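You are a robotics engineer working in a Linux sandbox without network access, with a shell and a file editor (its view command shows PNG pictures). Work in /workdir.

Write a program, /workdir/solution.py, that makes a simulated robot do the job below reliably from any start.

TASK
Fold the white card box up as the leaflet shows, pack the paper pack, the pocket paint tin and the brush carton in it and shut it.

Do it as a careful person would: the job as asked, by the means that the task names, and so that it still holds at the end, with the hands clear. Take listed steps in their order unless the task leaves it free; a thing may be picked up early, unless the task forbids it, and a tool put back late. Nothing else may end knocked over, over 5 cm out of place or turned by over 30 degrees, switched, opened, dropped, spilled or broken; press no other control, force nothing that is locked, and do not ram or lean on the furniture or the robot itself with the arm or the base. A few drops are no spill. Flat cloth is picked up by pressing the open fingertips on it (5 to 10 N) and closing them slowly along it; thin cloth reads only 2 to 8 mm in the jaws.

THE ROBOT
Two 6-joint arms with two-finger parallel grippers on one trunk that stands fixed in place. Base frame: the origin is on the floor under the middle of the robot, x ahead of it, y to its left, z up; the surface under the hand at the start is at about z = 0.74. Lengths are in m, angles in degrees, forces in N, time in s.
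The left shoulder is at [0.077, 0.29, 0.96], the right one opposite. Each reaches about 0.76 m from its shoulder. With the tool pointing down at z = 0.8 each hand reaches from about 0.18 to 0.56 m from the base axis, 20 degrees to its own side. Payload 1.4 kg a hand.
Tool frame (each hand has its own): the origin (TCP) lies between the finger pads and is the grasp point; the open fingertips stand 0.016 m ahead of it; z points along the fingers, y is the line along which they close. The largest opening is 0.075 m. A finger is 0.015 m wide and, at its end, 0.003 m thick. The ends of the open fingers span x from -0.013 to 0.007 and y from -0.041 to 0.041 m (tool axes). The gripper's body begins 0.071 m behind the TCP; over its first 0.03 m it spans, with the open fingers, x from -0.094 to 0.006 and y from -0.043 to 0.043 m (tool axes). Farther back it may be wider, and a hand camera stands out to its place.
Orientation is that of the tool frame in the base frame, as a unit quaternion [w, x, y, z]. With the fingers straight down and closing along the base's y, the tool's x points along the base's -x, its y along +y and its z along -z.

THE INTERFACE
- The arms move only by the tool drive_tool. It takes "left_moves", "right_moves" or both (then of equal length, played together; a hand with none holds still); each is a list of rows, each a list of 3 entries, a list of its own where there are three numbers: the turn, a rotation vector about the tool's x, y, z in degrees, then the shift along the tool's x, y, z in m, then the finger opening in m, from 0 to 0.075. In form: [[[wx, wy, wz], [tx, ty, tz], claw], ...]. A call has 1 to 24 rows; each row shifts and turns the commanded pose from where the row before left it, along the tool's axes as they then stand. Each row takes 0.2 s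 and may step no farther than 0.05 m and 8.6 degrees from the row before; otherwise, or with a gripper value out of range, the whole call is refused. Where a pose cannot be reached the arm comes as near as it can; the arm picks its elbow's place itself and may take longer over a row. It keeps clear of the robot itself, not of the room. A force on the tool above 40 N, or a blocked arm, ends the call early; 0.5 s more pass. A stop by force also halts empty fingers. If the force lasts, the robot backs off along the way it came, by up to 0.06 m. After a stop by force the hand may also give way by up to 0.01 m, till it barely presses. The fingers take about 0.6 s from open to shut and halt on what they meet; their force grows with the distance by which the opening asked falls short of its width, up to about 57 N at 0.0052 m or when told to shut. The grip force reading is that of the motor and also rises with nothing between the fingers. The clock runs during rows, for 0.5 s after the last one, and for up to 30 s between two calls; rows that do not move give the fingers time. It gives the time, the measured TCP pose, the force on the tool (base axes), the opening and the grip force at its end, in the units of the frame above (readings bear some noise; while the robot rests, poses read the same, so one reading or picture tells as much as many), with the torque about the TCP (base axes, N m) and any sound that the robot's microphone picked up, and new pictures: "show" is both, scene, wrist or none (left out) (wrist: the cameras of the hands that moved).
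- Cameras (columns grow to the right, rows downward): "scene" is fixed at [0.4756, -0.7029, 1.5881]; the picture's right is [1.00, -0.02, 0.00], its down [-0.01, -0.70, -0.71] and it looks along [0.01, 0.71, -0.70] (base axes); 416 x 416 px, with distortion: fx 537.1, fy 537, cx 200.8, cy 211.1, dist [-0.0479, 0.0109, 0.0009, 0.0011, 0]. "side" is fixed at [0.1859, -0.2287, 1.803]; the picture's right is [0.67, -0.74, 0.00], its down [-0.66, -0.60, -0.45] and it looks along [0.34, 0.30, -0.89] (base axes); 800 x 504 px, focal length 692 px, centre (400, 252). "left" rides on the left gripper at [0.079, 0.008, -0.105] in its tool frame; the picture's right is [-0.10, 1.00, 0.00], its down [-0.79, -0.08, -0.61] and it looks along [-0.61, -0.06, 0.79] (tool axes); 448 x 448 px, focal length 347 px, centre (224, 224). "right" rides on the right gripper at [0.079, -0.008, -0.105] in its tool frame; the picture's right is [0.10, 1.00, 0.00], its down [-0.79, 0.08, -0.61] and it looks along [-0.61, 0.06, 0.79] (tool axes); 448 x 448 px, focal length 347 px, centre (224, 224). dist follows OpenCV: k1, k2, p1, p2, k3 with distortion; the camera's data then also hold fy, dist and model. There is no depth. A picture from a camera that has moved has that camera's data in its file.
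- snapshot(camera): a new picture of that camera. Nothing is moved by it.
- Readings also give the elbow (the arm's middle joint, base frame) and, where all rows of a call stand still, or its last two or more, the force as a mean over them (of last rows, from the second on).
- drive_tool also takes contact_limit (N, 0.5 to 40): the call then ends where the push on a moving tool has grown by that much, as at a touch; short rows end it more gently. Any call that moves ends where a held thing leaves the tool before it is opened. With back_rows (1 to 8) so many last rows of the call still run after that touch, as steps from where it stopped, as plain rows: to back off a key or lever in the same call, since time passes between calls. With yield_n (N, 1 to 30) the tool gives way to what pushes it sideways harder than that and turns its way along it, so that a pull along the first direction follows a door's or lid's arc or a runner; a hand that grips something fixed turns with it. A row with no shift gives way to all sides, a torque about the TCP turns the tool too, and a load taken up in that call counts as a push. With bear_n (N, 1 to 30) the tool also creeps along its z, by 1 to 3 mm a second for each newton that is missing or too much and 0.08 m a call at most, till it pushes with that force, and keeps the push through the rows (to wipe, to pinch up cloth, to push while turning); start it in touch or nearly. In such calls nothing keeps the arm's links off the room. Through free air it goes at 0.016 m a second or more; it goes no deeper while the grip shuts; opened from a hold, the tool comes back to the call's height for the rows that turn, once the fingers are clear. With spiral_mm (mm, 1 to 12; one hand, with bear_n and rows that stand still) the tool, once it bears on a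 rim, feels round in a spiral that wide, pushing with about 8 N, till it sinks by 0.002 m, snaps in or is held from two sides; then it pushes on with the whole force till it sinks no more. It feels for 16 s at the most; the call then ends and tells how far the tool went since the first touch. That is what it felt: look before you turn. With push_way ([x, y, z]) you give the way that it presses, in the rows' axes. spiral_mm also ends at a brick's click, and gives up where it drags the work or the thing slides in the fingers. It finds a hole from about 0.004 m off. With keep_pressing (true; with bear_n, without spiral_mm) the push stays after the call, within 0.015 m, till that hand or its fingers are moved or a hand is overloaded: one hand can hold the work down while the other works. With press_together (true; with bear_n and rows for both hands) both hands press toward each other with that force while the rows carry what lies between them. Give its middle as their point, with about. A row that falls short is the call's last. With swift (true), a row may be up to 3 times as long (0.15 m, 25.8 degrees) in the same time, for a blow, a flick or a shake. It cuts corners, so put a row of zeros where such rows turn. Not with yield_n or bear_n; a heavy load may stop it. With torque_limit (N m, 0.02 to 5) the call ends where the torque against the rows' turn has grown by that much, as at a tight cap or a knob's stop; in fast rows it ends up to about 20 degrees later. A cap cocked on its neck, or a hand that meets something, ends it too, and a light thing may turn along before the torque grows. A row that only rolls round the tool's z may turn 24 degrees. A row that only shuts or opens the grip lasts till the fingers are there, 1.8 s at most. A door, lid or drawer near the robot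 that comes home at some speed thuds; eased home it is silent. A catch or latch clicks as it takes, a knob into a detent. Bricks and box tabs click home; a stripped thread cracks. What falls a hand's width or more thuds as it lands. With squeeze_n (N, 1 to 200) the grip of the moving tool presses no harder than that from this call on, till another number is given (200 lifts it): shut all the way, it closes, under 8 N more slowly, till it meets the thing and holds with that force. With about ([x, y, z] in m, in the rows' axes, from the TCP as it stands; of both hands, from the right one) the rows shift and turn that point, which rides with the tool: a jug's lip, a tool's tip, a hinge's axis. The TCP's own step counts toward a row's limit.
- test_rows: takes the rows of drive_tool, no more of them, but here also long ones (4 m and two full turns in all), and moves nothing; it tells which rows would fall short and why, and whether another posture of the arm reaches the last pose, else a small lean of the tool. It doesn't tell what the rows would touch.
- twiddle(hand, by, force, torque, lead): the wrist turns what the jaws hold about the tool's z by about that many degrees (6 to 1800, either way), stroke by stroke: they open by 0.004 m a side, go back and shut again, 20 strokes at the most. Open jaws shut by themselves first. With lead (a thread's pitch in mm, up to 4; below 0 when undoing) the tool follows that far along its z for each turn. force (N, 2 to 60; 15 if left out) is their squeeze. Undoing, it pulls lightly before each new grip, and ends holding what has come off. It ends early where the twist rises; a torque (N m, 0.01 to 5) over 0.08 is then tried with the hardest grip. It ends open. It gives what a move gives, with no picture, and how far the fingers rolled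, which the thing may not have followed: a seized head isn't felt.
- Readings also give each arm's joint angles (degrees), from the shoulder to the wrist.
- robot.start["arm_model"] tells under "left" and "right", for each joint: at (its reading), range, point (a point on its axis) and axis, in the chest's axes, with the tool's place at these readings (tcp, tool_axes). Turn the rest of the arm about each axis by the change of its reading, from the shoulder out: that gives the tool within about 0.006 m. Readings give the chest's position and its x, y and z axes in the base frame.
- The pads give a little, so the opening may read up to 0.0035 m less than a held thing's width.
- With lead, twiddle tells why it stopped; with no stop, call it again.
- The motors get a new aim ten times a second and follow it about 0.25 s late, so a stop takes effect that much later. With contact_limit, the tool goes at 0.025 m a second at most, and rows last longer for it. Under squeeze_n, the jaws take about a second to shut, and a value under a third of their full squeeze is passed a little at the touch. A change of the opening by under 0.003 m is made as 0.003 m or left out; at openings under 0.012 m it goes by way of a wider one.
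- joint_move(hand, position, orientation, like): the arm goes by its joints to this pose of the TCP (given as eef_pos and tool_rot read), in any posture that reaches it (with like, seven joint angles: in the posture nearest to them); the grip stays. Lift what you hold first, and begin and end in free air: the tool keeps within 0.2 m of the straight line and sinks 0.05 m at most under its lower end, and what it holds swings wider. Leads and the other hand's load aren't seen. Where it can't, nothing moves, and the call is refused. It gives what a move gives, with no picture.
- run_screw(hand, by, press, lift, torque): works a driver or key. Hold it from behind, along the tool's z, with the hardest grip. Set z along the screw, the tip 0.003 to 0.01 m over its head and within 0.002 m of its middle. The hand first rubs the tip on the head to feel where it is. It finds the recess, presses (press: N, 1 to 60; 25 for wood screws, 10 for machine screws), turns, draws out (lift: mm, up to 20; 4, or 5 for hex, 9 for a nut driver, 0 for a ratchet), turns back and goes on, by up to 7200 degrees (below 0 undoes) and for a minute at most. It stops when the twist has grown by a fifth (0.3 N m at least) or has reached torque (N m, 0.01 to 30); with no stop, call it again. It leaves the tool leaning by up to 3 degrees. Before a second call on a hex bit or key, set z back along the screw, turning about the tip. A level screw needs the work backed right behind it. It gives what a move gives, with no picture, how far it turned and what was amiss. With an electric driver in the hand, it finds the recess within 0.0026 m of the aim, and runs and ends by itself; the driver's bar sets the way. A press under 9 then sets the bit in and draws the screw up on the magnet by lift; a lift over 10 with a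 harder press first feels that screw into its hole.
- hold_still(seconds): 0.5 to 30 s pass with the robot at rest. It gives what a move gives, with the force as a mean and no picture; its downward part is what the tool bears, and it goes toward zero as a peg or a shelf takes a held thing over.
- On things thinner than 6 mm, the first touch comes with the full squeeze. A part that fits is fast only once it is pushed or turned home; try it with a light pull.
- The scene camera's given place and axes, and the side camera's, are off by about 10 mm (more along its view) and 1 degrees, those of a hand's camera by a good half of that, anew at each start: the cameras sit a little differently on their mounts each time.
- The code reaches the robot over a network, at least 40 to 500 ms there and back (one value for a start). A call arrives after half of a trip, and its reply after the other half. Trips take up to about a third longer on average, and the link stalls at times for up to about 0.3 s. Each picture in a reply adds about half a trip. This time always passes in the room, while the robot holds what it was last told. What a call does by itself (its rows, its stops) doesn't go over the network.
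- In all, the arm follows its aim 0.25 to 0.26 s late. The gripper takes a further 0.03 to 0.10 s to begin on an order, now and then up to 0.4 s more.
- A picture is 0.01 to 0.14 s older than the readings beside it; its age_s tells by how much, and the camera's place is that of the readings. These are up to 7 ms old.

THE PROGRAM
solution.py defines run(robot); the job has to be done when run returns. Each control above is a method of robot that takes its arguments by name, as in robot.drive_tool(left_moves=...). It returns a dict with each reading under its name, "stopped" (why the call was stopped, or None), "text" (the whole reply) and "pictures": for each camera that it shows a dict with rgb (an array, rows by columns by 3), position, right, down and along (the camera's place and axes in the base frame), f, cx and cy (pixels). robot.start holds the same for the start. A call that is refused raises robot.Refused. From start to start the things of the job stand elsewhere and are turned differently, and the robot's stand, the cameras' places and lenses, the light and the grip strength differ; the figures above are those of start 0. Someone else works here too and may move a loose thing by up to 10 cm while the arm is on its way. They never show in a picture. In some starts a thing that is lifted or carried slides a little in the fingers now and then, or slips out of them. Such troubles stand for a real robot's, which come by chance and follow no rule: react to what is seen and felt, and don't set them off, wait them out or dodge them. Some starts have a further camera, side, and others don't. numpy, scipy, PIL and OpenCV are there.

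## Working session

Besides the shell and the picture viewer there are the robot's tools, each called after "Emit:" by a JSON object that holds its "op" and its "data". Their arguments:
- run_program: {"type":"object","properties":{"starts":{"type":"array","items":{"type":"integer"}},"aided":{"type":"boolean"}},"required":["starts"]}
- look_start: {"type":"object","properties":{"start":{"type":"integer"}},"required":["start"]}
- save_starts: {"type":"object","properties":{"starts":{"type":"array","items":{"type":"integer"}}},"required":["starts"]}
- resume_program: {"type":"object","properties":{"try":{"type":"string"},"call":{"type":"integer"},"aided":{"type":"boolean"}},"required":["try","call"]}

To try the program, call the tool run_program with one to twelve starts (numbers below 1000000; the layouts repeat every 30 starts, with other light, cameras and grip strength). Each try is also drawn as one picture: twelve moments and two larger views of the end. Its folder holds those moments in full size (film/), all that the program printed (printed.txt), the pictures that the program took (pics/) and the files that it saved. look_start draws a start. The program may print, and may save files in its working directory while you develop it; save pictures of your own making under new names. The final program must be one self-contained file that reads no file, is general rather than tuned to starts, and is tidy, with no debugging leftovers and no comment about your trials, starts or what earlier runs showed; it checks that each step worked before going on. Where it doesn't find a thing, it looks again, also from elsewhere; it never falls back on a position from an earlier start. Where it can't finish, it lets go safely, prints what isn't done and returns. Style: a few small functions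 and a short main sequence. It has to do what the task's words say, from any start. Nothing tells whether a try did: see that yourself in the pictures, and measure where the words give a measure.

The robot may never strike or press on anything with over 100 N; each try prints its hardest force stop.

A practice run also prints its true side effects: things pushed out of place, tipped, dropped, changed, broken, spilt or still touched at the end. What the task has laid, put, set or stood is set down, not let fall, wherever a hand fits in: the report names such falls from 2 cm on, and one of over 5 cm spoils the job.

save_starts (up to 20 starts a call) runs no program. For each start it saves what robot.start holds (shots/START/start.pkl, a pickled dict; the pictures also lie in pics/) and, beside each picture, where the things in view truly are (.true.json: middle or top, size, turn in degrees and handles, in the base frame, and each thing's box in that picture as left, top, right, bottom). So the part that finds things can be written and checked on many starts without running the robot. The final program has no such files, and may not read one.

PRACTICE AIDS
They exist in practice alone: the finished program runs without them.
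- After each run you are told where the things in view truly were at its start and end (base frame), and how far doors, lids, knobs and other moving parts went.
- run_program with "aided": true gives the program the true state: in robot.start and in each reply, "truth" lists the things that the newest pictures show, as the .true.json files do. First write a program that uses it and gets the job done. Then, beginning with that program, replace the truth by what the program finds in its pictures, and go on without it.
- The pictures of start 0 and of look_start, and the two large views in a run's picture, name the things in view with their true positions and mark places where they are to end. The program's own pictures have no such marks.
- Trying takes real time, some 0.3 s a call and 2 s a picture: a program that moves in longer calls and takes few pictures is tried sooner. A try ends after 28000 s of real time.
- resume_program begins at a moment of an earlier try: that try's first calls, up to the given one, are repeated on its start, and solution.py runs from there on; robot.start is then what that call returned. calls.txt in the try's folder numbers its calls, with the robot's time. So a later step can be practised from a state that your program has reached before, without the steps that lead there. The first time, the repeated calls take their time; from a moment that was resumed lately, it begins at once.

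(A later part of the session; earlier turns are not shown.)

View /workdir/v/a.png

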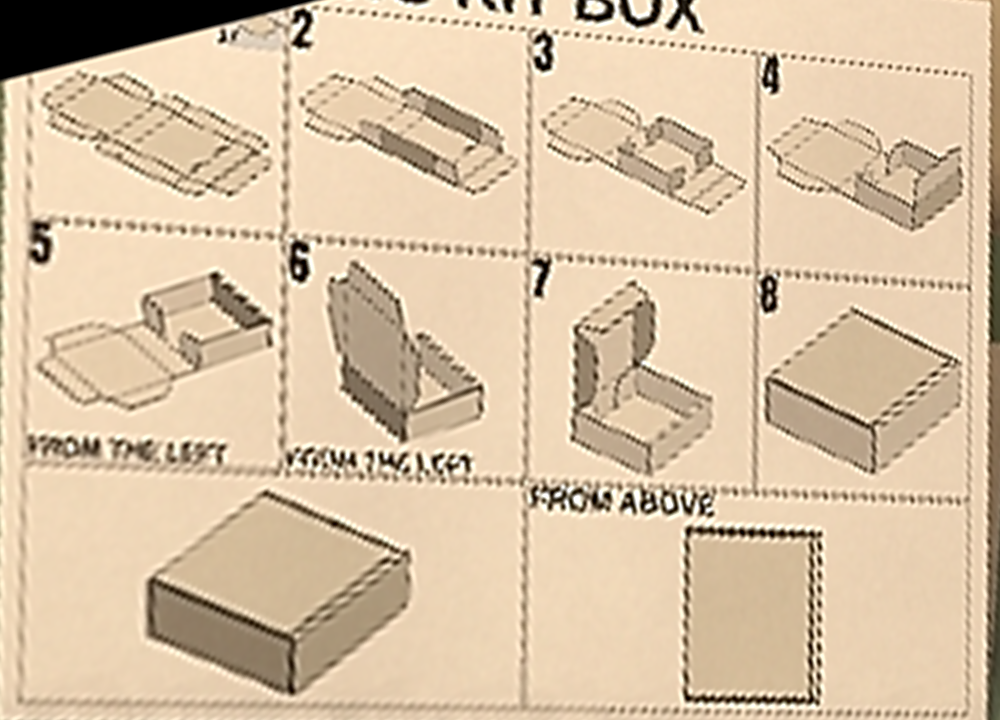

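```bash
cd /workdir; wc -l c_*.py dev.py solution.py; cat c_arm.py
```

```text
  337 c_arm.py
  140 c_box.py
  272 c_fold.py
   92 c_job.py
   69 c_roll.py
  291 c_see.py
  117 dev.py
   20 solution.py
 1338 total
import re

import cv2
import numpy as np
from scipy.ndimage import map_coordinates
from scipy.spatial.transform import Rotation

TABLE = 0.74
OPEN = 0.075
TIP = np.array([0.002, 0.0, 0.016])      # middle of the fingertips in the tool frame
UP = np.array([0.0, 0.0, 1.0])
FREE = np.zeros(6)                       # force and torque of a hand that pushes on nothing


class Failed(Exception):
    """A step could not be completed."""


# ---------------------------------------------------------------- geometry

def unit(v):
    v = np.asarray(v, float)
    return v / np.linalg.norm(v)


def turn(rotvec):
    return cv2.Rodrigues(np.asarray(rotvec, float))[0]


def rotvec(R):
    return Rotation.from_matrix(R).as_rotvec()


def about(axis, degrees):
    return turn(unit(axis) * np.radians(degrees))


def yaw(degrees):
    return about(UP, degrees)


def squared(R):
    u, _, vt = np.linalg.svd(np.asarray(R, float))
    return u @ vt


def wrap(degrees):
    return (degrees + 180.0) % 360.0 - 180.0


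def cross(a, b):
    return a[..., [1, 2, 0]] * b[..., [2, 0, 1]] - a[..., [2, 0, 1]] * b[..., [1, 2, 0]]


def wrench(force, lever=(0, 0, 0)):
    return np.r_[force, np.cross(lever, force)]


def tool(blade, lean=0.0, toward=0.0):
    """Fingers down with their slanted edge toward azimuth blade, tips then leaned toward an azimuth."""
    a = np.radians(toward)
    return about([np.sin(a), -np.cos(a), 0], lean) @ yaw(blade) @ np.diag([-1.0, 1.0, -1.0])


# ---------------------------------------------------------------- arms

class Arm:
    """Kinematics of one arm, with the errors of its joint readings and its friction."""

    JOINTS = [0, 1, 3, 4, 5, 6]
    LAG = np.array([0.33, 0.45, 0.8, 0.55, 0.65, 0.58])       # deg by which a moving joint trails
    DRAG = 0.085                                              # more of that at the shoulder, per N m
    STIFFNESS = np.array([80, 80, 80, 10, 10, 10.0])          # N m per rad
    # joint zeros and their drift with posture (deg), sag (deg per N m), camera turn (deg) and shift (mm)
    SPREAD = np.array([1.2, 1.5, 1.5, 2.0, 2.0, 1.5, 0.12, 0.12, 0.15, 0.25, 0.25, 0.25,
                       0.12, 0.2, 0.5, 0.6, 0.6, 0.6, 4.5, 4.5, 4.5])

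    def __init__(self, start, name):
        model, chest = start["arm_model"][name], np.array(start["chest position"])
        self.name = name
        self.zero = np.array(model["at"])[self.JOINTS]
        self.low, self.high = np.array(model["range"])[self.JOINTS].T
        self.low[2] = 22.0                   # a stretched elbow moves in jerks
        self.points = np.array(model["point"])[self.JOINTS] + chest
        self.axes = np.array([unit(model["axis"][j]) for j in self.JOINTS])
        self.home = squared(np.array(model["tool_axes"]).T)
        self.home_tip = np.array(model["tcp"]) + chest + self.home @ TIP
        self.error = np.zeros(len(self.SPREAD))
        self.q = self.zero.copy()
        self.read(start)
        self.command = self.forward(self.q)[:2]
        self.aim = self.q.copy()
        self.heading = np.zeros(6)
        self.opening = min(self.width, OPEN)
        self.push = FREE

    def forward(self, q):
        R, t, points, axes = np.eye(3), np.zeros(3), [], []
        for point, axis, angle in zip(self.points, self.axes, np.radians(q - self.zero)):
            points.append(R @ point + t)
            axes.append(R @ axis)
            step = turn(axis * angle)
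            t, R = R @ (point - step @ point) + t, R @ step
        return R @ self.home_tip + t, R @ self.home, np.array(points), np.array(axes)

    def inverse(self, tip, R, q):
        """Joint angles for a fingertip pose, and by how much they miss it."""
        for _ in range(50):
            p, S, points, axes = self.forward(q)
            miss = np.r_[tip - p, 0.2 * rotvec(R @ S.T)]
            if np.abs(miss).max() < 2e-5:
                break
            J = np.r_[cross(axes, p - points).T, 0.2 * axes.T]
            step = np.degrees(np.linalg.solve(J.T @ J + 2e-5 * np.eye(6), J.T @ miss))
            moved = np.clip(q + step * min(1.0, 25 / np.abs(step).max()), self.low, self.high)
            if np.abs(moved - q).max() < 1e-3:
                break
            q = moved
        return q, np.linalg.norm(miss)

    def load(self, q):
        """Gravity torque on the shoulder, elbow and wrist."""
        _, R, points, axes = self.forward(q)
        masses = [(1.2, (points[1] + points[2]) / 2), (0.9, (points[2] + points[3]) / 2),
                  (0.45, points[4]), (1.0, points[5] + 0.05 * R[:, 2])]
        return np.array([sum(axes[j] @ cross(c - points[j], -9.8 * m * UP) for m, c in masses[j - 1:])
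                         for j in (1, 2, 3)])

    def bend(self, load, error=None):
        """True minus read joint angles."""
        error = self.error if error is None else error
        return error[:6] + error[6:12] + np.r_[0, error[12:15] * load, 0, 0]

    def true_pose(self, q):
        return self.forward(q + self.bend(self.load(q)))[:2]

    def limbs(self):
        """Balls (x, y, z, radius) that cover the arm."""
        tip, R, points, _ = self.forward(self.q + self.bend(self.load(self.q)))
        hand = [tip + R @ p for p in ([0, 0, -0.13], [0.08, 0, -0.12], [-0.065, 0, -0.1], [0, 0, -0.015])]
        rods = [(points[1], points[2], 0.05), (points[2], points[3], 0.05), (points[3], points[4], 0.055),
                (points[4], hand[0], 0.05), (hand[0], hand[1], 0.035), (hand[0], hand[2], 0.05),
                (hand[2], hand[3], 0.012 + self.width / 2)]
        return np.array([[*p, radius] for a, b, radius in rods for p in np.linspace(a, b, 6)])

    def hull(self, q):
        """Balls (x, y, z, radius) that the other arm has to keep out of."""
        tip, R, points, axes = self.forward(q)
        body, wrist = tip + R @ [-0.046, 0, -0.12], tip + R @ [-0.046, 0, -0.182]
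        shoulder, elbow, cuff = (points[j] + axes[j] * ((wrist - points[j]) @ axes[j]) for j in (1, 2, 3))
        rods = [(tip, tip + R @ [-0.03, 0, -0.08], 0.02), (body, wrist, 0.047), (wrist, cuff, 0.045),
                (wrist - 0.04 * axes[4], wrist + 0.04 * axes[4], 0.045), (cuff, elbow, 0.047), (elbow, shoulder, 0.045),
                (body, tip + R @ [0.095, 0, -0.115], 0.02)]
        return np.array([[*p, radius] for a, b, radius in rods for p in np.linspace(a, b, 7)])

    def solve(self, tip, R, near):
        q, miss = self.inverse(tip, R, near + self.error[:6])
        return q - self.bend(self.load(q)), miss

    def posture(self, tip, R):
        """Joint angles for a fingertip pose, found afresh, or None if it is out of reach."""
        out = tip - 0.2 * R[:, 2] - self.points[0]
        seed = np.array([np.degrees(np.arctan2(out[1], out[0])) * self.axes[0, 2], 45, 90, 45, 90, 0.0])
        S = self.forward(seed)[1]
        seed[5] = np.clip(np.degrees(rotvec(S.T @ R) @ S.T @ self.forward(seed)[3][5]), -110, 110)
        q, miss = self.solve(tip, R, seed)
        return q if miss < 0.0005 and np.all((q > self.low + 2) & (q < self.high - 2)) else None

    def read(self, reply):
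        angles = np.array(reply[self.name + "_joint angles"])[self.JOINTS]
        R = self.forward(angles)[1]
        self.q = self.inverse(np.array(reply[self.name + "_eef_pos"]) + R @ TIP, R, angles)[0]
        self.width = reply[self.name + "_grip_width"]
        self.grip = reply[self.name + "_grip_force"]

    @property
    def pose(self):
        return self.true_pose(self.q)

    @property
    def goal(self):
        return self.true_pose(self.aim)

    def track(self, waypoints, step, swing):
        """Joint angles, openings and pushes along straight lines through (tip, orientation, opening, push)."""
        (p, R), opening, push, q, out = self.goal, self.opening, self.push, self.aim, []
        for waypoint in waypoints:
            p1, R1, opening, push1 = (old if new is None else new for old, new in
                                      zip((p, R, opening, push), (*waypoint, None, None, None)))
            twist = rotvec(R.T @ R1)
            degrees = np.degrees(np.linalg.norm(twist)) + np.linalg.norm(self.give(q) @ (push1 - push))
            count = max(1, int(np.ceil(max(np.linalg.norm(p1 - p) / step, degrees / swing) - 1e-3)))
            for share in np.arange(1, count + 1) / count:
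                q, miss = self.solve(p + (p1 - p) * share, R @ turn(twist * share), q)
                if miss > 0.004:
                    print('    unreachable', self.name, np.round(q), round(miss, 4))
                out.append((q, opening, push + (push1 - push) * share))
            p, R, push = p1, R1, np.array(push1, float)
        return out

    def give(self, q):
        """Degrees that each joint gives per unit of force and torque that the fingertips exert."""
        tip, _, points, axes = self.forward(q)
        return np.degrees(np.c_[cross(axes, tip - points), axes] / self.STIFFNESS[:, None])

    def compliance(self):
        """Metres that the fingertips give per newton."""
        tip, _, points, axes = self.forward(self.q)
        levers = cross(axes, tip - points)
        return levers.T @ (levers / self.STIFFNESS[:, None])

    def row(self, q, opening, push):
        """The next row toward joint angles q; each joint is led by its friction lag and by what it gives."""
        self.heading = np.where(np.abs(q - self.aim) > 0.04, np.sign(q - self.aim), self.heading)
        lag = self.LAG + [0, self.DRAG * abs(self.load(q)[0]), 0, 0, 0, 0]
        self.sent = np.clip(q + lag * self.heading + self.give(q) @ push, self.low + 0.3, self.high - 0.3)
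        p1, R1 = self.forward(self.sent)[:2]
        p, R = self.command
        twist, shift = np.degrees(rotvec(R.T @ R1)), R.T @ (p1 - R1 @ TIP - p + R @ TIP)
        twist *= min(1.0, 8.5 / (np.linalg.norm(twist) + 1e-9))
        shift *= min(1.0, 0.049 / (np.linalg.norm(shift) + 1e-9))
        R1 = R @ turn(np.radians(twist))
        self.command = (p - R @ TIP + R @ shift + R1 @ TIP, R1)
        self.aim, self.opening, self.push = q, float(np.clip(opening, 0.0, OPEN)), push
        return [twist.tolist(), shift.tolist(), self.opening]


def clearance(a, b):
    """The gap between two sets of balls."""
    return np.min(np.linalg.norm(a[:, None, :3] - b[:, :3], axis=2) - a[:, None, 3] - b[:, 3])


def hand_points(tip, R, opening):
    """Points on the outside of a hand, leaving out the last 15 mm of its fingers."""
    points = []
    for depth in (15, 22, 29, 36, 43, 50, 55, 59, 75, 90, 120):
        blade = np.interp(depth, [0, 28, 50, 55, 59], [10, 30, 52, 66, 98])
        half = 500 * opening + 3 + 0.2 * depth if depth < 80 else 45
        points += [(-b, y, -depth) for b in np.linspace(-7, blade, 2 + int(blade / 9)) for y in (-half, half)]
    points += [(x, y, z) for x in (40, 65, 95) for y in (-18, 18) for z in (-105, -135)]
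    return tip + np.array(points) @ R.T / 1000


def eased(q0, track):
    """The track with its last rows slowed down, so that the arm does not overshoot."""
    q1 = track[-1][0]
    q0 = track[-2][0] if len(track) > 1 else q0
    size = np.abs(q1 - q0).max()
    shares = [0.6, 0.9] if size > 2.0 else [0.75] if size > 0.8 else []
    return track[:-1] + [(q0 + share * (q1 - q0), *track[-1][1:]) for share in shares] + track[-1:]


class Robot:
    """Both arms, moved by the true poses of their fingertips."""

    def __init__(self, link):
        self.link = link
        self.left, self.right = Arm(link.start, "left"), Arm(link.start, "right")
        self.arms = (self.left, self.right)
        self.reply = link.start

    def take(self, reply):
        self.reply = reply
        for arm in self.arms:
            arm.read(reply)

    def play(self, tracks, holding=False, **options):
        """Send the tracks; False if the robot stopped or held an arm back. Card may slip out unless holding."""
        first, count = 0, max(map(len, tracks.values()))
        while first < count:
            last = min(first + 24, count)
            rows = {arm.name + "_moves": [arm.row(*track[min(k, len(track) - 1)]) for k in range(first, last)]
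                    for arm, track in tracks.items()}
            self.take(self.link.drive_tool(**rows, **options))
            stop, first = self.reply["stopped"] or "", last
            if not stop and "out of reach" not in self.reply["text"]:
                continue
            for arm in self.arms if stop else tracks:
                arm.command, arm.heading = arm.forward(arm.q)[:2], np.zeros(6)
            pressing = {arm: [(arm.aim, arm.opening, arm.push)] * 3 for arm in self.arms
                        if arm not in tracks and arm.push.any()}
            if "left the tool" in stop and not holding:
                done = last - len(next(iter(rows.values()))) + int(re.search(r"row (\d+)", stop)[1])
                rest = {arm: [track[min(done, len(track)) - 1]] * 2 + track[done:] for arm, track in tracks.items()}
                return self.play({**rest, **pressing}, **options)
            for arm in tracks:
                arm.aim, arm.push = arm.q, FREE
            if stop and pressing:
                self.play(pressing)
            return False
        return True

    def follow(self, paths, step=0.03, swing=6.0, **options):
        return self.play({arm: eased(arm.aim, arm.track(path, step, swing)) for arm, path in paths.items()}, **options)

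    def move(self, arm, tip=None, R=None, opening=None, push=None, **options):
        return self.follow({arm: [(tip, R, opening, push)]}, **options)

    def guide(self, arm, path, spare=(3, 8), near=0.003, tries=3):
        """Follow a path pose by pose, adding some force (across, upright) while the fingertips lag behind."""
        extra, limit = np.zeros(3), np.array(spare)[[0, 0, 1]]
        for tip, R, opening, push in path:
            for _ in range(tries):
                if not self.move(arm, tip, R, opening, push + wrench(extra), step=0.008, swing=4):
                    return False
                miss = tip - arm.pose[0]
                extra = np.clip(extra + 0.6 * np.linalg.solve(arm.compliance(), miss), -limit, limit)
                if np.linalg.norm(miss) < near:
                    break
            self.trace(arm, miss, extra)
        return np.linalg.norm(miss) < 2 * near

    def trace(self, arm, miss, extra):
        from dev import status
        status(self, 'miss %.0f %.0f' % (1000 * miss[1], 1000 * miss[2]), [arm])

    def retreat(self, arm, path):
        """Follow a path out of contact, going on with its last pose if the robot stops."""
        for _ in range(4):
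            if self.follow({arm: path}, squeeze_n=200):
                return
            path = [(arm.goal[0] + 0.015 * UP, None, path[0][2]), path[-1]]
        raise Failed(f"the {arm.name} hand does not come free")

    def swing(self, arm, q, opening=None):
        """Go straight through the joint angles, in free air."""
        path = np.linspace(arm.aim, q, 12)
        poses = [arm.forward(step)[:2] for step in path]
        count = 1 + int(11 * max(max(np.linalg.norm(b[0] - a[0]) / 0.04, np.linalg.norm(rotvec(a[1].T @ b[1])) / 0.125)
                                 for a, b in zip(poses, poses[1:])))
        opening = arm.opening if opening is None else opening
        steps = np.linspace(arm.aim, q, count + 1)[1:]
        if not self.play({arm: eased(arm.aim, [(step, opening, FREE) for step in steps])}):
            return False
        miss = np.clip(arm.pose[0] - arm.goal[0], -0.004, 0.004)
        arm.command = arm.command[0] + 0.25 * miss, arm.command[1]
        return True
```

```bash
cd /workdir; cat c_box.py c_see.py
```

```text
from c_arm import *

# ---------------------------------------------------------------- the box

CARD = 0.0028


def mirrored(corners):
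    return [(-x, y) for x, y in corners[::-1]]


def whole(half):
    return half + mirrored(half)


def pair(name, parent, pivot, axis, corners):
    """A panel on the right of the blank and its twin on the left."""
    twin = parent.replace("right", "left")
    return {"right " + name: (parent, pivot, axis, corners),
            "left " + name: (twin, (-pivot[0], pivot[1]), (axis[0], -axis[1]), mirrored(corners))}


# Panels of the flat blank in mm, x across and y toward the lid: parent, point and axis of the crease, corners.
PANELS = {
    "base": (None, (0, 0), (1, 0), whole([(86.5, -76.5), (86.5, 76.5)])),
    **pair("side", "base", (86.5, 0), (0, -1), [(86.5, -73.2), (136.2, -73.2), (136.2, 73.2), (86.5, 73.2)]),
    **pair("front ear", "right side", (112, -73.2), (-1, 0),
           [(89.5, -132.1), (124.1, -132.1), (134.3, -112), (134.3, -73.2), (89.5, -73.2)]),
    **pair("back ear", "right side", (112, 73.2), (1, 0),
           [(89.3, 73.2), (134.2, 73.2), (134.2, 111.4), (124.1, 131.4), (89.3, 131.4)]),
    "front": ("base", (0, -76.5), (-1, 0), whole([(87.5, -126.6), (87.3, -76.5)])),
    "top": ("front", (0, -126.6), (-1, 0), whole([(83.4, -133.5), (83.4, -126.6)])),
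    "inner": ("top", (0, -133.5), (-1, 0),
              whole([(31, -180.2), (32, -183.2), (62, -183.2), (63, -180.2), (80.6, -180.2), (83.3, -133.5)])),
    "back": ("base", (0, 76.5), (1, 0), whole([(86.2, 76.5), (86.2, 126.5)])),
    "lid": ("back", (0, 126.5), (1, 0), whole([(82.1, 126.5), (82.1, 269.6)])),
    **pair("wing", "lid", (82.1, 198), (0, -1), [(82.1, 132.7), (90.5, 136.2), (99.2, 141.8), (108.7, 153.2),
                                                  (116.6, 166.6), (123, 180.1), (122.7, 246.9), (82.1, 263.1)]),
    "flap": ("lid", (0, 269.6), (1, 0), whole([(76.3, 269.6), (64.3, 311)])),
}
SLOT = [(29, -71.2), (29, -66.9), (65, -66.9), (65, -71.2)]
NAMES = list(PANELS)


class Blank:
    """The shape of the blank: a map of its panels and points along their edges."""

    SCALE, MARGIN = 2000, 0.33

    def __init__(self):
        size = int(2 * self.MARGIN * self.SCALE)
        self.map = np.full((size, size), -1, np.int16)
        outlines = [(k, PANELS[name][3]) for k, name in enumerate(NAMES)] + [(0, SLOT), (0, mirrored(SLOT))]
        for n, (k, corners) in enumerate(outlines):
            cv2.fillPoly(self.map, [self.cell(np.array(corners) / 1000)], k if n < len(NAMES) else -1)
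        points, normals, owners = [], [], []
        for k, corners in outlines:
            for a, b in zip(np.array(corners), np.roll(corners, -1, axis=0)):
                length = np.linalg.norm(b - a)
                count = int(length / 4.2)
                for along in 1.5 + (np.arange(count) + 0.5) / max(count, 1) * (length - 3):
                    points.append([*(a + (b - a) * along / length) / 1000, 0])
                    normals.append([(b - a)[1] / length, (a - b)[0] / length, 0])
                    owners.append(k)
        self.points, self.normals, self.owners = np.array(points), np.array(normals), np.array(owners)
        beyond = self.panel_at(self.points + 0.0012 * self.normals)
        self.crease = np.where(beyond < 0, -1, np.maximum(beyond, self.owners))
        self.carries = np.eye(len(NAMES), dtype=bool)
        for k, name in enumerate(NAMES[1:], 1):
            self.carries[:, k] |= self.carries[:, NAMES.index(PANELS[name][0])]

    def cell(self, points):
        return np.clip(np.rint((points[..., :2] + self.MARGIN) * self.SCALE), 0, len(self.map) - 1).astype(np.int32)

    def panel_at(self, points):
        cells = self.cell(points)
        return self.map[cells[..., 1], cells[..., 0]]


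BLANK = Blank()


class Box:
    """The box at a place (x, y in mm, yaw) with its creases at given angles."""

    def __init__(self, place, angles):
        self.centre, self.axes = np.array([place[0] / 1000, place[1] / 1000, TABLE]), yaw(place[2])
        self.yaw, self.angles = place[2], np.array(angles, float)
        turns, shifts = [self.axes], [self.centre + CARD / 2 * UP]
        pivots, hinges = [self.centre], [UP]
        for name, angle in zip(NAMES[1:], self.angles[1:]):
            parent, pivot, axis, _ = PANELS[name]
            R, t = turns[NAMES.index(parent)], shifts[NAMES.index(parent)]
            pivots.append(R @ [pivot[0] / 1000, pivot[1] / 1000, 0] + t)
            hinges.append(R @ [*axis, 0])
            turns.append(R @ about([*axis, 0], angle))
            shifts.append(pivots[-1] - turns[-1] @ [pivot[0] / 1000, pivot[1] / 1000, 0])
        self.turns, self.shifts, self.pivots, self.hinges = map(np.array, (turns, shifts, pivots, hinges))

    def __getitem__(self, name):
        return self.angles[NAMES.index(name)]

    def at(self, x, y, z=0.0):
        """A point given in mm in the box's axes, above the table."""
        return self.centre + self.axes @ [x, y, z] / 1000

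    def surface(self):
        """Points all over the panels."""
        grid = np.stack(np.meshgrid(np.arange(-0.135, 0.14, 0.006), np.arange(-0.183, 0.315, 0.006), [0.0]), axis=-1)
        points = np.r_[grid[BLANK.panel_at(grid) >= 0], BLANK.points]
        owners = np.r_[BLANK.panel_at(points[:-len(BLANK.points)]), BLANK.owners]
        return np.einsum("nij,nj->ni", self.turns[owners], points) + self.shifts[owners]

    def first_hit(self, origin, rays):
        """The panel that each ray meets first, or -1."""
        local = np.einsum("kji,nj->kni", self.turns, rays)
        start = np.einsum("kji,kj->ki", self.turns, origin - self.shifts)[:, None]
        reach = -start[..., 2] / np.where(np.abs(local[..., 2]) < 1e-9, 1e-9, local[..., 2])
        met = BLANK.panel_at(start + reach[..., None] * local) == np.arange(len(NAMES))[:, None]
        reach = np.where(met & (reach > 0), reach, np.inf)
        return np.where(np.isfinite(reach.min(0)), reach.argmin(0), -1)

    def edges(self, camera, unsure=()):
        """Edge points that a camera sees: place, direction, panel, and whether no card lies behind them."""
        use = (BLANK.crease < 0) | (self.angles[BLANK.crease] > 30)
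        use &= ~BLANK.carries[[NAMES.index(name) for name in unsure]].any(0)[BLANK.owners]
        owners = BLANK.owners[use]
        R = self.turns[owners]
        middle = np.einsum("nij,nj->ni", R, BLANK.points[use]) + self.shifts[owners]
        outward = np.einsum("nij,nj->ni", R, BLANK.normals[use])
        rays = middle - camera.position
        facing = np.sum(R[:, :, 2] * rays, axis=1) / np.linalg.norm(rays, axis=1)
        points = middle - np.sign(facing)[:, None] * R[:, :, 2] * CARD / 2
        along = cross(R[:, :, 2], outward) * -np.sign(facing)[:, None]
        seen = (np.abs(facing) > 0.08) & camera.sees(points)
        seen[seen] = self.first_hit(camera.position, (rays - 0.002 * outward)[seen]) == owners[seen]
        aside = cross(along[seen], -rays[seen])
        aside *= 0.0015 / np.linalg.norm(aside, axis=1, keepdims=True)
        free = self.first_hit(camera.position, rays[seen] + aside) < 0
        return points[seen], along[seen], owners[seen], free
from c_box import *

# ---------------------------------------------------------------- pictures

APEX = np.array([[0.004, -0.0392, 0.0], [0.004, 0.0392, 0.0]])    # corners of the open fingers, from TIP


class Picture:
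    """One picture with its camera; the camera's pose follows the calibration."""

    def __init__(self, name, data, robot):
        self.name, self.rgb = name, np.asarray(data["rgb"])
        self.focal = np.array([data["f"], data.get("fy", data["f"])])
        self.middle = np.array([data["cx"], data["cy"]]) - 0.5
        self.dist = np.zeros(5) if data.get("dist") is None else np.array(data["dist"], float)
        self.given = squared([data["right"], data["down"], data["along"]]), np.array(data["position"], float)
        self.axes, self.position = self.given
        self.arm = getattr(robot, name, None)
        self.limbs = np.concatenate([arm.limbs() for arm in robot.arms if arm is not self.arm])
        logs = np.log(cv2.GaussianBlur(self.rgb.astype(np.float32), (0, 0), 0.6) + 12)
        self.white = logs.mean(2) - 1.5 * np.maximum(0, cv2.blur(logs[..., 1] - logs[..., 0], (2, 2)))
        self.hidden = np.zeros(self.white.shape, bool)
        if self.arm:
            self.q, self.load = self.arm.q, self.arm.load(self.arm.q)
            tip, R = self.arm.forward(self.q)[:2]
            self.given = self.given[0] @ R, R.T @ (self.given[1] - tip)
            self.hidden = self.gripper()

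    def gripper(self):
        """Pixels that the hand's own dark gripper covers."""
        value = cv2.blur(self.rgb.max(2), (3, 3))
        dark = (value < np.median(value[400:]) + 32).astype(np.uint8)
        dark[:135], dark[385:] = 0, 1
        _, labels = cv2.connectedComponents(cv2.morphologyEx(dark, cv2.MORPH_OPEN, np.ones((3, 3))))
        return cv2.dilate((labels == labels[-1, 0]).astype(np.uint8), np.ones((13, 13))) > 0

    def mount(self, error):
        """The camera's axes and place with their errors (a turn in degrees and a shift in mm, in its own axes)."""
        axes, position = self.given
        return turn(np.radians(error[:3])).T @ axes, position + axes.T @ error[3:] / 1000

    def calibrate(self, error):
        """Set the camera's pose; gives its turn and shift per unit of each error."""
        axes, position = self.mount(error[-6:])
        spins, shifts = np.zeros((0, 3)), np.zeros((0, 3))
        if self.arm:
            tip, R, points, joints = self.arm.forward(self.q + self.arm.bend(self.load, error))
            axes, position = axes @ R.T, tip + R @ position
            rates = np.radians(np.r_[np.eye(6), np.eye(6), np.eye(6)[1:4] * self.load[:, None]])
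            spins, shifts = rates @ joints, rates @ cross(joints, position - points)
        self.axes, self.position = axes, position
        return np.r_[spins, np.radians(axes), np.zeros((3, 3))], np.r_[shifts, np.zeros((3, 3)), axes / 1000]

    def project(self, points):
        local = (points - self.position) @ self.axes.T
        flat = np.clip(local[..., :2] / np.maximum(local[..., 2:], 0.01), -2, 2)
        (k1, k2, p1, p2, k3), x, y = self.dist, flat[..., 0], flat[..., 1]
        r2 = x * x + y * y
        flat = flat * (1 + r2 * (k1 + r2 * (k2 + r2 * k3)))[..., None] + np.stack(
            [2 * p1 * x * y + p2 * (r2 + 2 * x * x), p1 * (r2 + 2 * y * y) + 2 * p2 * x * y], axis=-1)
        return flat * self.focal + self.middle

    def slopes(self, points):
        """Pixels per metre that the points move."""
        return np.stack([self.project(points + 1e-4 * e) - self.project(points - 1e-4 * e)
                         for e in np.eye(3)], axis=-1) / 2e-4

    def sees(self, points):
        """Which points lie in the picture and behind no arm."""
        pixels = np.rint(self.project(points)).astype(int)
        rays = points - self.position
        depth = np.linalg.norm(rays, axis=1)
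        seen = np.all((pixels > 3) & (pixels < np.array(self.white.shape[::-1]) - 4), axis=1)
        seen &= rays @ self.axes[2] > 0.6 * depth
        seen[seen] = ~self.hidden[pixels[seen, 1], pixels[seen, 0]]
        balls = self.limbs[:, :3] - self.position
        along = (rays / depth[:, None]) @ balls.T
        blocked = (np.sum(balls ** 2, axis=1) - along ** 2 < self.limbs[:, 3] ** 2) & (along > 0)
        return seen & ~np.any(blocked & (along < depth[:, None] + 0.02), axis=1)

    def gradient(self, blur):
        """Directions of the picture's edges, of unit length where they are distinct."""
        smooth = cv2.GaussianBlur(self.white, (0, 0), blur)
        slope = np.dstack([cv2.Sobel(smooth, -1, 1, 0), cv2.Sobel(smooth, -1, 0, 1)]) / 8
        size = np.linalg.norm(slope, axis=2, keepdims=True)
        return slope / np.maximum(size, 0.1 / blur) * ~self.hidden[..., None]

    def normals(self, points, along):
        """Pixels of edge points, and the edges' outward normals there."""
        pixels = self.project(points)
        tangent = self.project(points + 1e-4 * along) - pixels
        return pixels, tangent[:, ::-1] * [-1, 1] / np.linalg.norm(tangent, axis=1, keepdims=True)

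    def nearest_edges(self, pixels, normals, free, reach):
        """How far along its normal each point has an edge, and whether it has one."""
        steps = np.arange(-reach - 1.5, reach + 1.6, 0.5)
        values = 0
        for side in (-1.2, 0, 1.2):
            spots = (pixels + side * normals[:, ::-1] * [1, -1])[:, None] + steps[:, None] * normals[:, None]
            values = values + map_coordinates(self.white, [spots[..., 1], spots[..., 0]], order=1, mode="nearest") / 3
        values = np.exp(values)
        drop = (values[:, :-4] - values[:, 4:]) / values.max(1, keepdims=True)
        drop, steps = np.where(free[:, None], drop, np.abs(drop)), steps[2:-2]
        peaks = (drop[:, 1:-1] >= drop[:, :-2]) & (drop[:, 1:-1] > drop[:, 2:])
        best = np.argmax(peaks * np.minimum(drop[:, 1:-1], 0.3 + 0.1 * drop[:, 1:-1])
                         * np.exp(-0.5 * (steps[1:-1] / reach) ** 2), axis=1)
        rows = np.arange(len(best))
        a, b, c = drop[rows, best], drop[rows, best + 1], drop[rows, best + 2]
        offsets = steps[best + 1] + 0.25 * (a - c) / np.minimum(a - 2 * b + c, -1e-9)
        return offsets, peaks[rows, best] & (b > 0.05)


def lookup(image, pixels):
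    size = np.array(image.shape[1::-1])
    cells = np.clip(np.rint(pixels).astype(int), 0, size - 1)
    return image[cells[..., 1], cells[..., 0]] * np.all((pixels >= 0) & (pixels < size), axis=-1)[..., None]


def fingertips(pictures):
    """Pixels of the two open fingertips, from pictures with changing backgrounds."""
    value = np.max([cv2.blur(picture.rgb.max(2), (2, 2), anchor=(0, 0)) for picture in pictures], axis=0).astype(float)
    tips = []
    for first in (80, 260):
        window = value[135:265, first:first + 115]
        dark = np.percentile(window[-20:], 5)
        level = dark + 0.45 * (np.percentile(window[:70], 30) - dark)
        _, labels = cv2.connectedComponents((window < level).astype(np.uint8))
        rows, columns = np.nonzero(labels == np.bincount(labels[-1], labels[-1] > 0).argmax())
        tips.append([first + 0.5 + columns[rows < rows.min() + 4].mean(), 135 + np.sort(rows)[2]])
    return np.array(tips)


# ---------------------------------------------------------------- estimation

class World:
    """Kalman filter over the errors of arms and cameras, the place of the box and its crease angles."""

    PARTS = {"left": slice(0, 21), "right": slice(21, 42), "scene": slice(42, 48), "side": slice(48, 54)}
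    PLACE, ANGLES = slice(54, 57), slice(57, 57 + len(NAMES))

    def __init__(self, robot):
        self.robot = robot
        fixed = [0.8, 0.8, 0.8, 8, 8, 15]
        spread = np.r_[Arm.SPREAD, Arm.SPREAD, fixed, fixed, 30, 30, 5, np.full(len(NAMES), 0.01)]
        self.state, self.cover = np.zeros(len(spread)), np.diag(spread ** 2)
        self.publish(self.state)

    def publish(self, state):
        self.state = state
        self.box = Box(state[self.PLACE], state[self.ANGLES])
        for arm in self.robot.arms:
            arm.error = state[self.PARTS[arm.name]]

    def reset(self, indices, values, spread):
        """Forget what is known about some numbers of the state."""
        indices, state = np.arange(len(self.state))[indices], self.state.copy()
        self.cover[indices, :] = self.cover[:, indices] = 0
        self.cover[indices, indices], state[indices] = np.square(spread), values
        self.publish(state)

    def loosen(self, distance, degrees):
        """The box may have slid."""
        self.cover[self.PLACE, self.PLACE] += np.diag(np.square([distance, distance, degrees]))

    def expect(self, name, angle, spread=4.0):
        self.reset([self.ANGLES.start + NAMES.index(name)], angle, spread)

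    def linearise(self, picture, state, unsure=()):
        """Visible edge points of the box in a picture, and how their pixels change with the state."""
        box, part = Box(state[self.PLACE], state[self.ANGLES]), self.PARTS[picture.name]
        spins, shifts = picture.calibrate(state[part])
        points, along, owners, free = box.edges(picture, unsure)
        motion = np.zeros((len(points), len(state), 3))
        motion[:, part] = -shifts - cross(spins[None], (points - picture.position)[:, None])
        motion[:, self.ANGLES] = np.radians(cross(box.hinges[None], points[:, None] - box.pivots))
        motion[:, self.ANGLES] *= BLANK.carries.T[owners][..., None]
        motion[:, self.PLACE] = np.eye(3) / 1000
        motion[:, self.PLACE.stop - 1] = motion[:, self.ANGLES.start]
        depth = np.linalg.norm(points - picture.position, axis=1)
        noise = np.hypot(1.8, 0.0012 * picture.focal[0] / depth) * np.where(free, 1.0, 1.5)
        return (*picture.normals(points, along), free, noise, picture.slopes(points) @ motion.transpose(0, 2, 1))

    def search(self, picture, unsure):
        """The state that fits best on a coarse grid over the three least certain directions."""
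        pixels, normals, free, _, J = (part[::2] for part in self.linearise(picture, self.state, unsure))
        root = np.linalg.cholesky(self.cover)
        _, sizes, ways = np.linalg.svd(J.reshape(-1, len(root)) @ root / np.sqrt(len(pixels)), full_matrices=False)
        if sizes[0] < 2:
            return self.state
        pitch = max(2.0, np.prod(sizes[:3]) ** (1 / 3) / 3.5)
        grid = np.stack(np.meshgrid(*[np.arange(-int(3 * size / pitch), int(3 * size / pitch) + 1) * pitch / size
                                      for size in sizes[:3]]), axis=-1).reshape(-1, 3)
        grid = grid[np.sum(grid ** 2, axis=1) < 10]
        moves = root @ ways[:3].T
        match = -np.sum(lookup(picture.gradient(0.7 * pitch), pixels + np.einsum("nik,gk->gni", J @ moves, grid))
                        * normals, axis=-1)
        score = np.where(free, match * np.abs(match), 0.4 * match ** 2).sum(1) - 0.5 * np.sum(grid ** 2, axis=1)
        return self.state + moves @ grid[np.argmax(score)]

    def observe(self, picture, unsure=()):
        """Fit the box's edges to a picture; gives the share of its outline that was found."""
        if picture.arm:
            first = self.PARTS[picture.name].start
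            self.reset(slice(first + 6, first + 12), 0.0, Arm.SPREAD[6:12])
        if len(self.linearise(picture, self.state, unsure)[0]) < 25:
            return 0.0
        state, known = self.search(picture, unsure), np.linalg.inv(self.cover)
        for reach in (12, 8, 6, 4, 3, 2.5):
            reach *= 1.0 if picture.arm else 0.6
            pixels, normals, free, noise, J = self.linearise(picture, state, unsure)
            offsets, found = picture.nearest_edges(pixels, normals, free, reach)
            J, step = np.einsum("ni,nik->nk", normals, J), np.zeros(len(state))
            for _ in range(4):
                misses = np.where(found, offsets, 99) - J @ step
                weights = found / (noise * (1 + (misses / (0.3 * reach + 0.3)) ** 2)) ** 2
                total = known + J.T @ (J * weights[:, None])
                step = np.linalg.solve(total, J.T @ (weights * offsets * found) + known @ (self.state - state))
            state = state + step
        share = np.sum(free & (np.abs(misses) < 1.5)) / max(np.sum(free), 15)
        surprise = (state - self.state) @ known @ (state - self.state)
        self.last = share, surprise, len(free)
        if share > 0.5 and surprise < 80:
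            self.cover = np.linalg.inv(total)
            self.cover = (self.cover + self.cover.T) / 2
            self.publish(state)
            return share
        return 0.0

    def match(self, pictures, choices):
        """How well the pictures agree with each choice of crease angles."""
        scores = np.zeros(len(choices))
        for picture in pictures:
            picture.calibrate(self.state[self.PARTS[picture.name]])
            gradient = picture.gradient(2.2 if picture.arm else 1.2)
            for k, choice in enumerate(choices):
                box = Box(self.state[self.PLACE], [choice.get(name, self.box[name]) for name in NAMES])
                points, along, _, free = box.edges(picture)
                if len(points):
                    pixels, normals = picture.normals(points, along)
                    fit = -np.sum(lookup(gradient, pixels) * normals, axis=1)
                    scores[k] += np.where(free, np.maximum(fit, 0) ** 2 - 0.4, 0.6 * (fit ** 2 - 0.12)).sum()
        return scores

    def scan(self, pictures, name):
        """Find the angle of a crease, trusting the pictures more than what was expected."""
        index, angles = self.ANGLES.start + NAMES.index(name), np.arange(0, 126, 3)
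        surprise = (angles - self.state[index]) ** 2 / (self.cover[index, index] + 1)
        scores = self.match(pictures, [{name: angle} for angle in angles]) - 4 * np.log1p(surprise / 4)
        self.expect(name, angles[np.argmax(scores)], 3.0)

    def observe_fingertips(self, pictures):
        """Tie a hand's camera to its fingertips."""
        picture, seen = pictures[0], fingertips(pictures)
        last = self.PARTS[picture.name].stop

        def pixels(error):
            picture.axes, picture.position = picture.mount(error)
            return picture.project(APEX).ravel()

        error = self.state[last - 6:last]
        H = np.zeros((4, len(self.state)))
        H[:, last - 6:last] = np.array([(pixels(error + 0.01 * e) - pixels(error)) / 0.01 for e in np.eye(6)]).T
        gain = self.cover @ H.T @ np.linalg.inv(H @ self.cover @ H.T + 0.5 * np.eye(4))
        self.cover = self.cover - gain @ H @ self.cover
        self.publish(self.state + gain @ (seen.ravel() - pixels(error)))

    def find_blank(self, pictures):
        """Look for the flat blank all over the table."""
        cell, half = 0.004, 82
        grid = np.stack(np.meshgrid(np.arange(-0.1, 1.0, cell), np.arange(-0.55, 0.8, cell), [TABLE + CARD],
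                                    indexing="ij"), axis=-1)[:, :, 0]
        slopes = []
        for picture in pictures:
            picture.calibrate(self.state[self.PARTS[picture.name]])
            view = cv2.remap(picture.white, picture.project(grid).astype(np.float32), None, cv2.INTER_LINEAR)
            view = cv2.GaussianBlur(view, (0, 0), 1.3)
            slope = np.dstack([cv2.Sobel(view, -1, 0, 1), cv2.Sobel(view, -1, 1, 0)]) / 8
            slope /= np.maximum(np.linalg.norm(slope, axis=2, keepdims=True), 0.06)
            slopes.append(slope * picture.sees(grid.reshape(-1, 3)).reshape(grid.shape[:2])[..., None])
        outer = BLANK.panel_at(BLANK.points + 0.006 * BLANK.normals) < 0
        best = (-np.inf,)
        for angle in range(-180, 180, 3):
            cells = np.rint(BLANK.points[outer] @ yaw(angle)[:2].T / cell).astype(int) + half
            pattern = np.zeros((2 * half + 1, 2 * half + 1, 2), np.float32)
            np.add.at(pattern, tuple(cells.T), -BLANK.normals[outer] @ yaw(angle)[:2].T)
            scores = [cv2.matchTemplate(slope, pattern, cv2.TM_CCORR) for slope in slopes]
            score = sum(0.2 * s + 0.8 * cv2.dilate(s, np.ones((7, 7))) for s in scores)
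            i, j = np.unravel_index(score.argmax(), score.shape)
            best = max(best, (score[i, j], *1000 * grid[i + half, j + half, :2], angle))
        self.reset(self.PLACE, best[1:], [20, 20, 3])
        return sum(self.observe(picture) for picture in pictures) > 0
```

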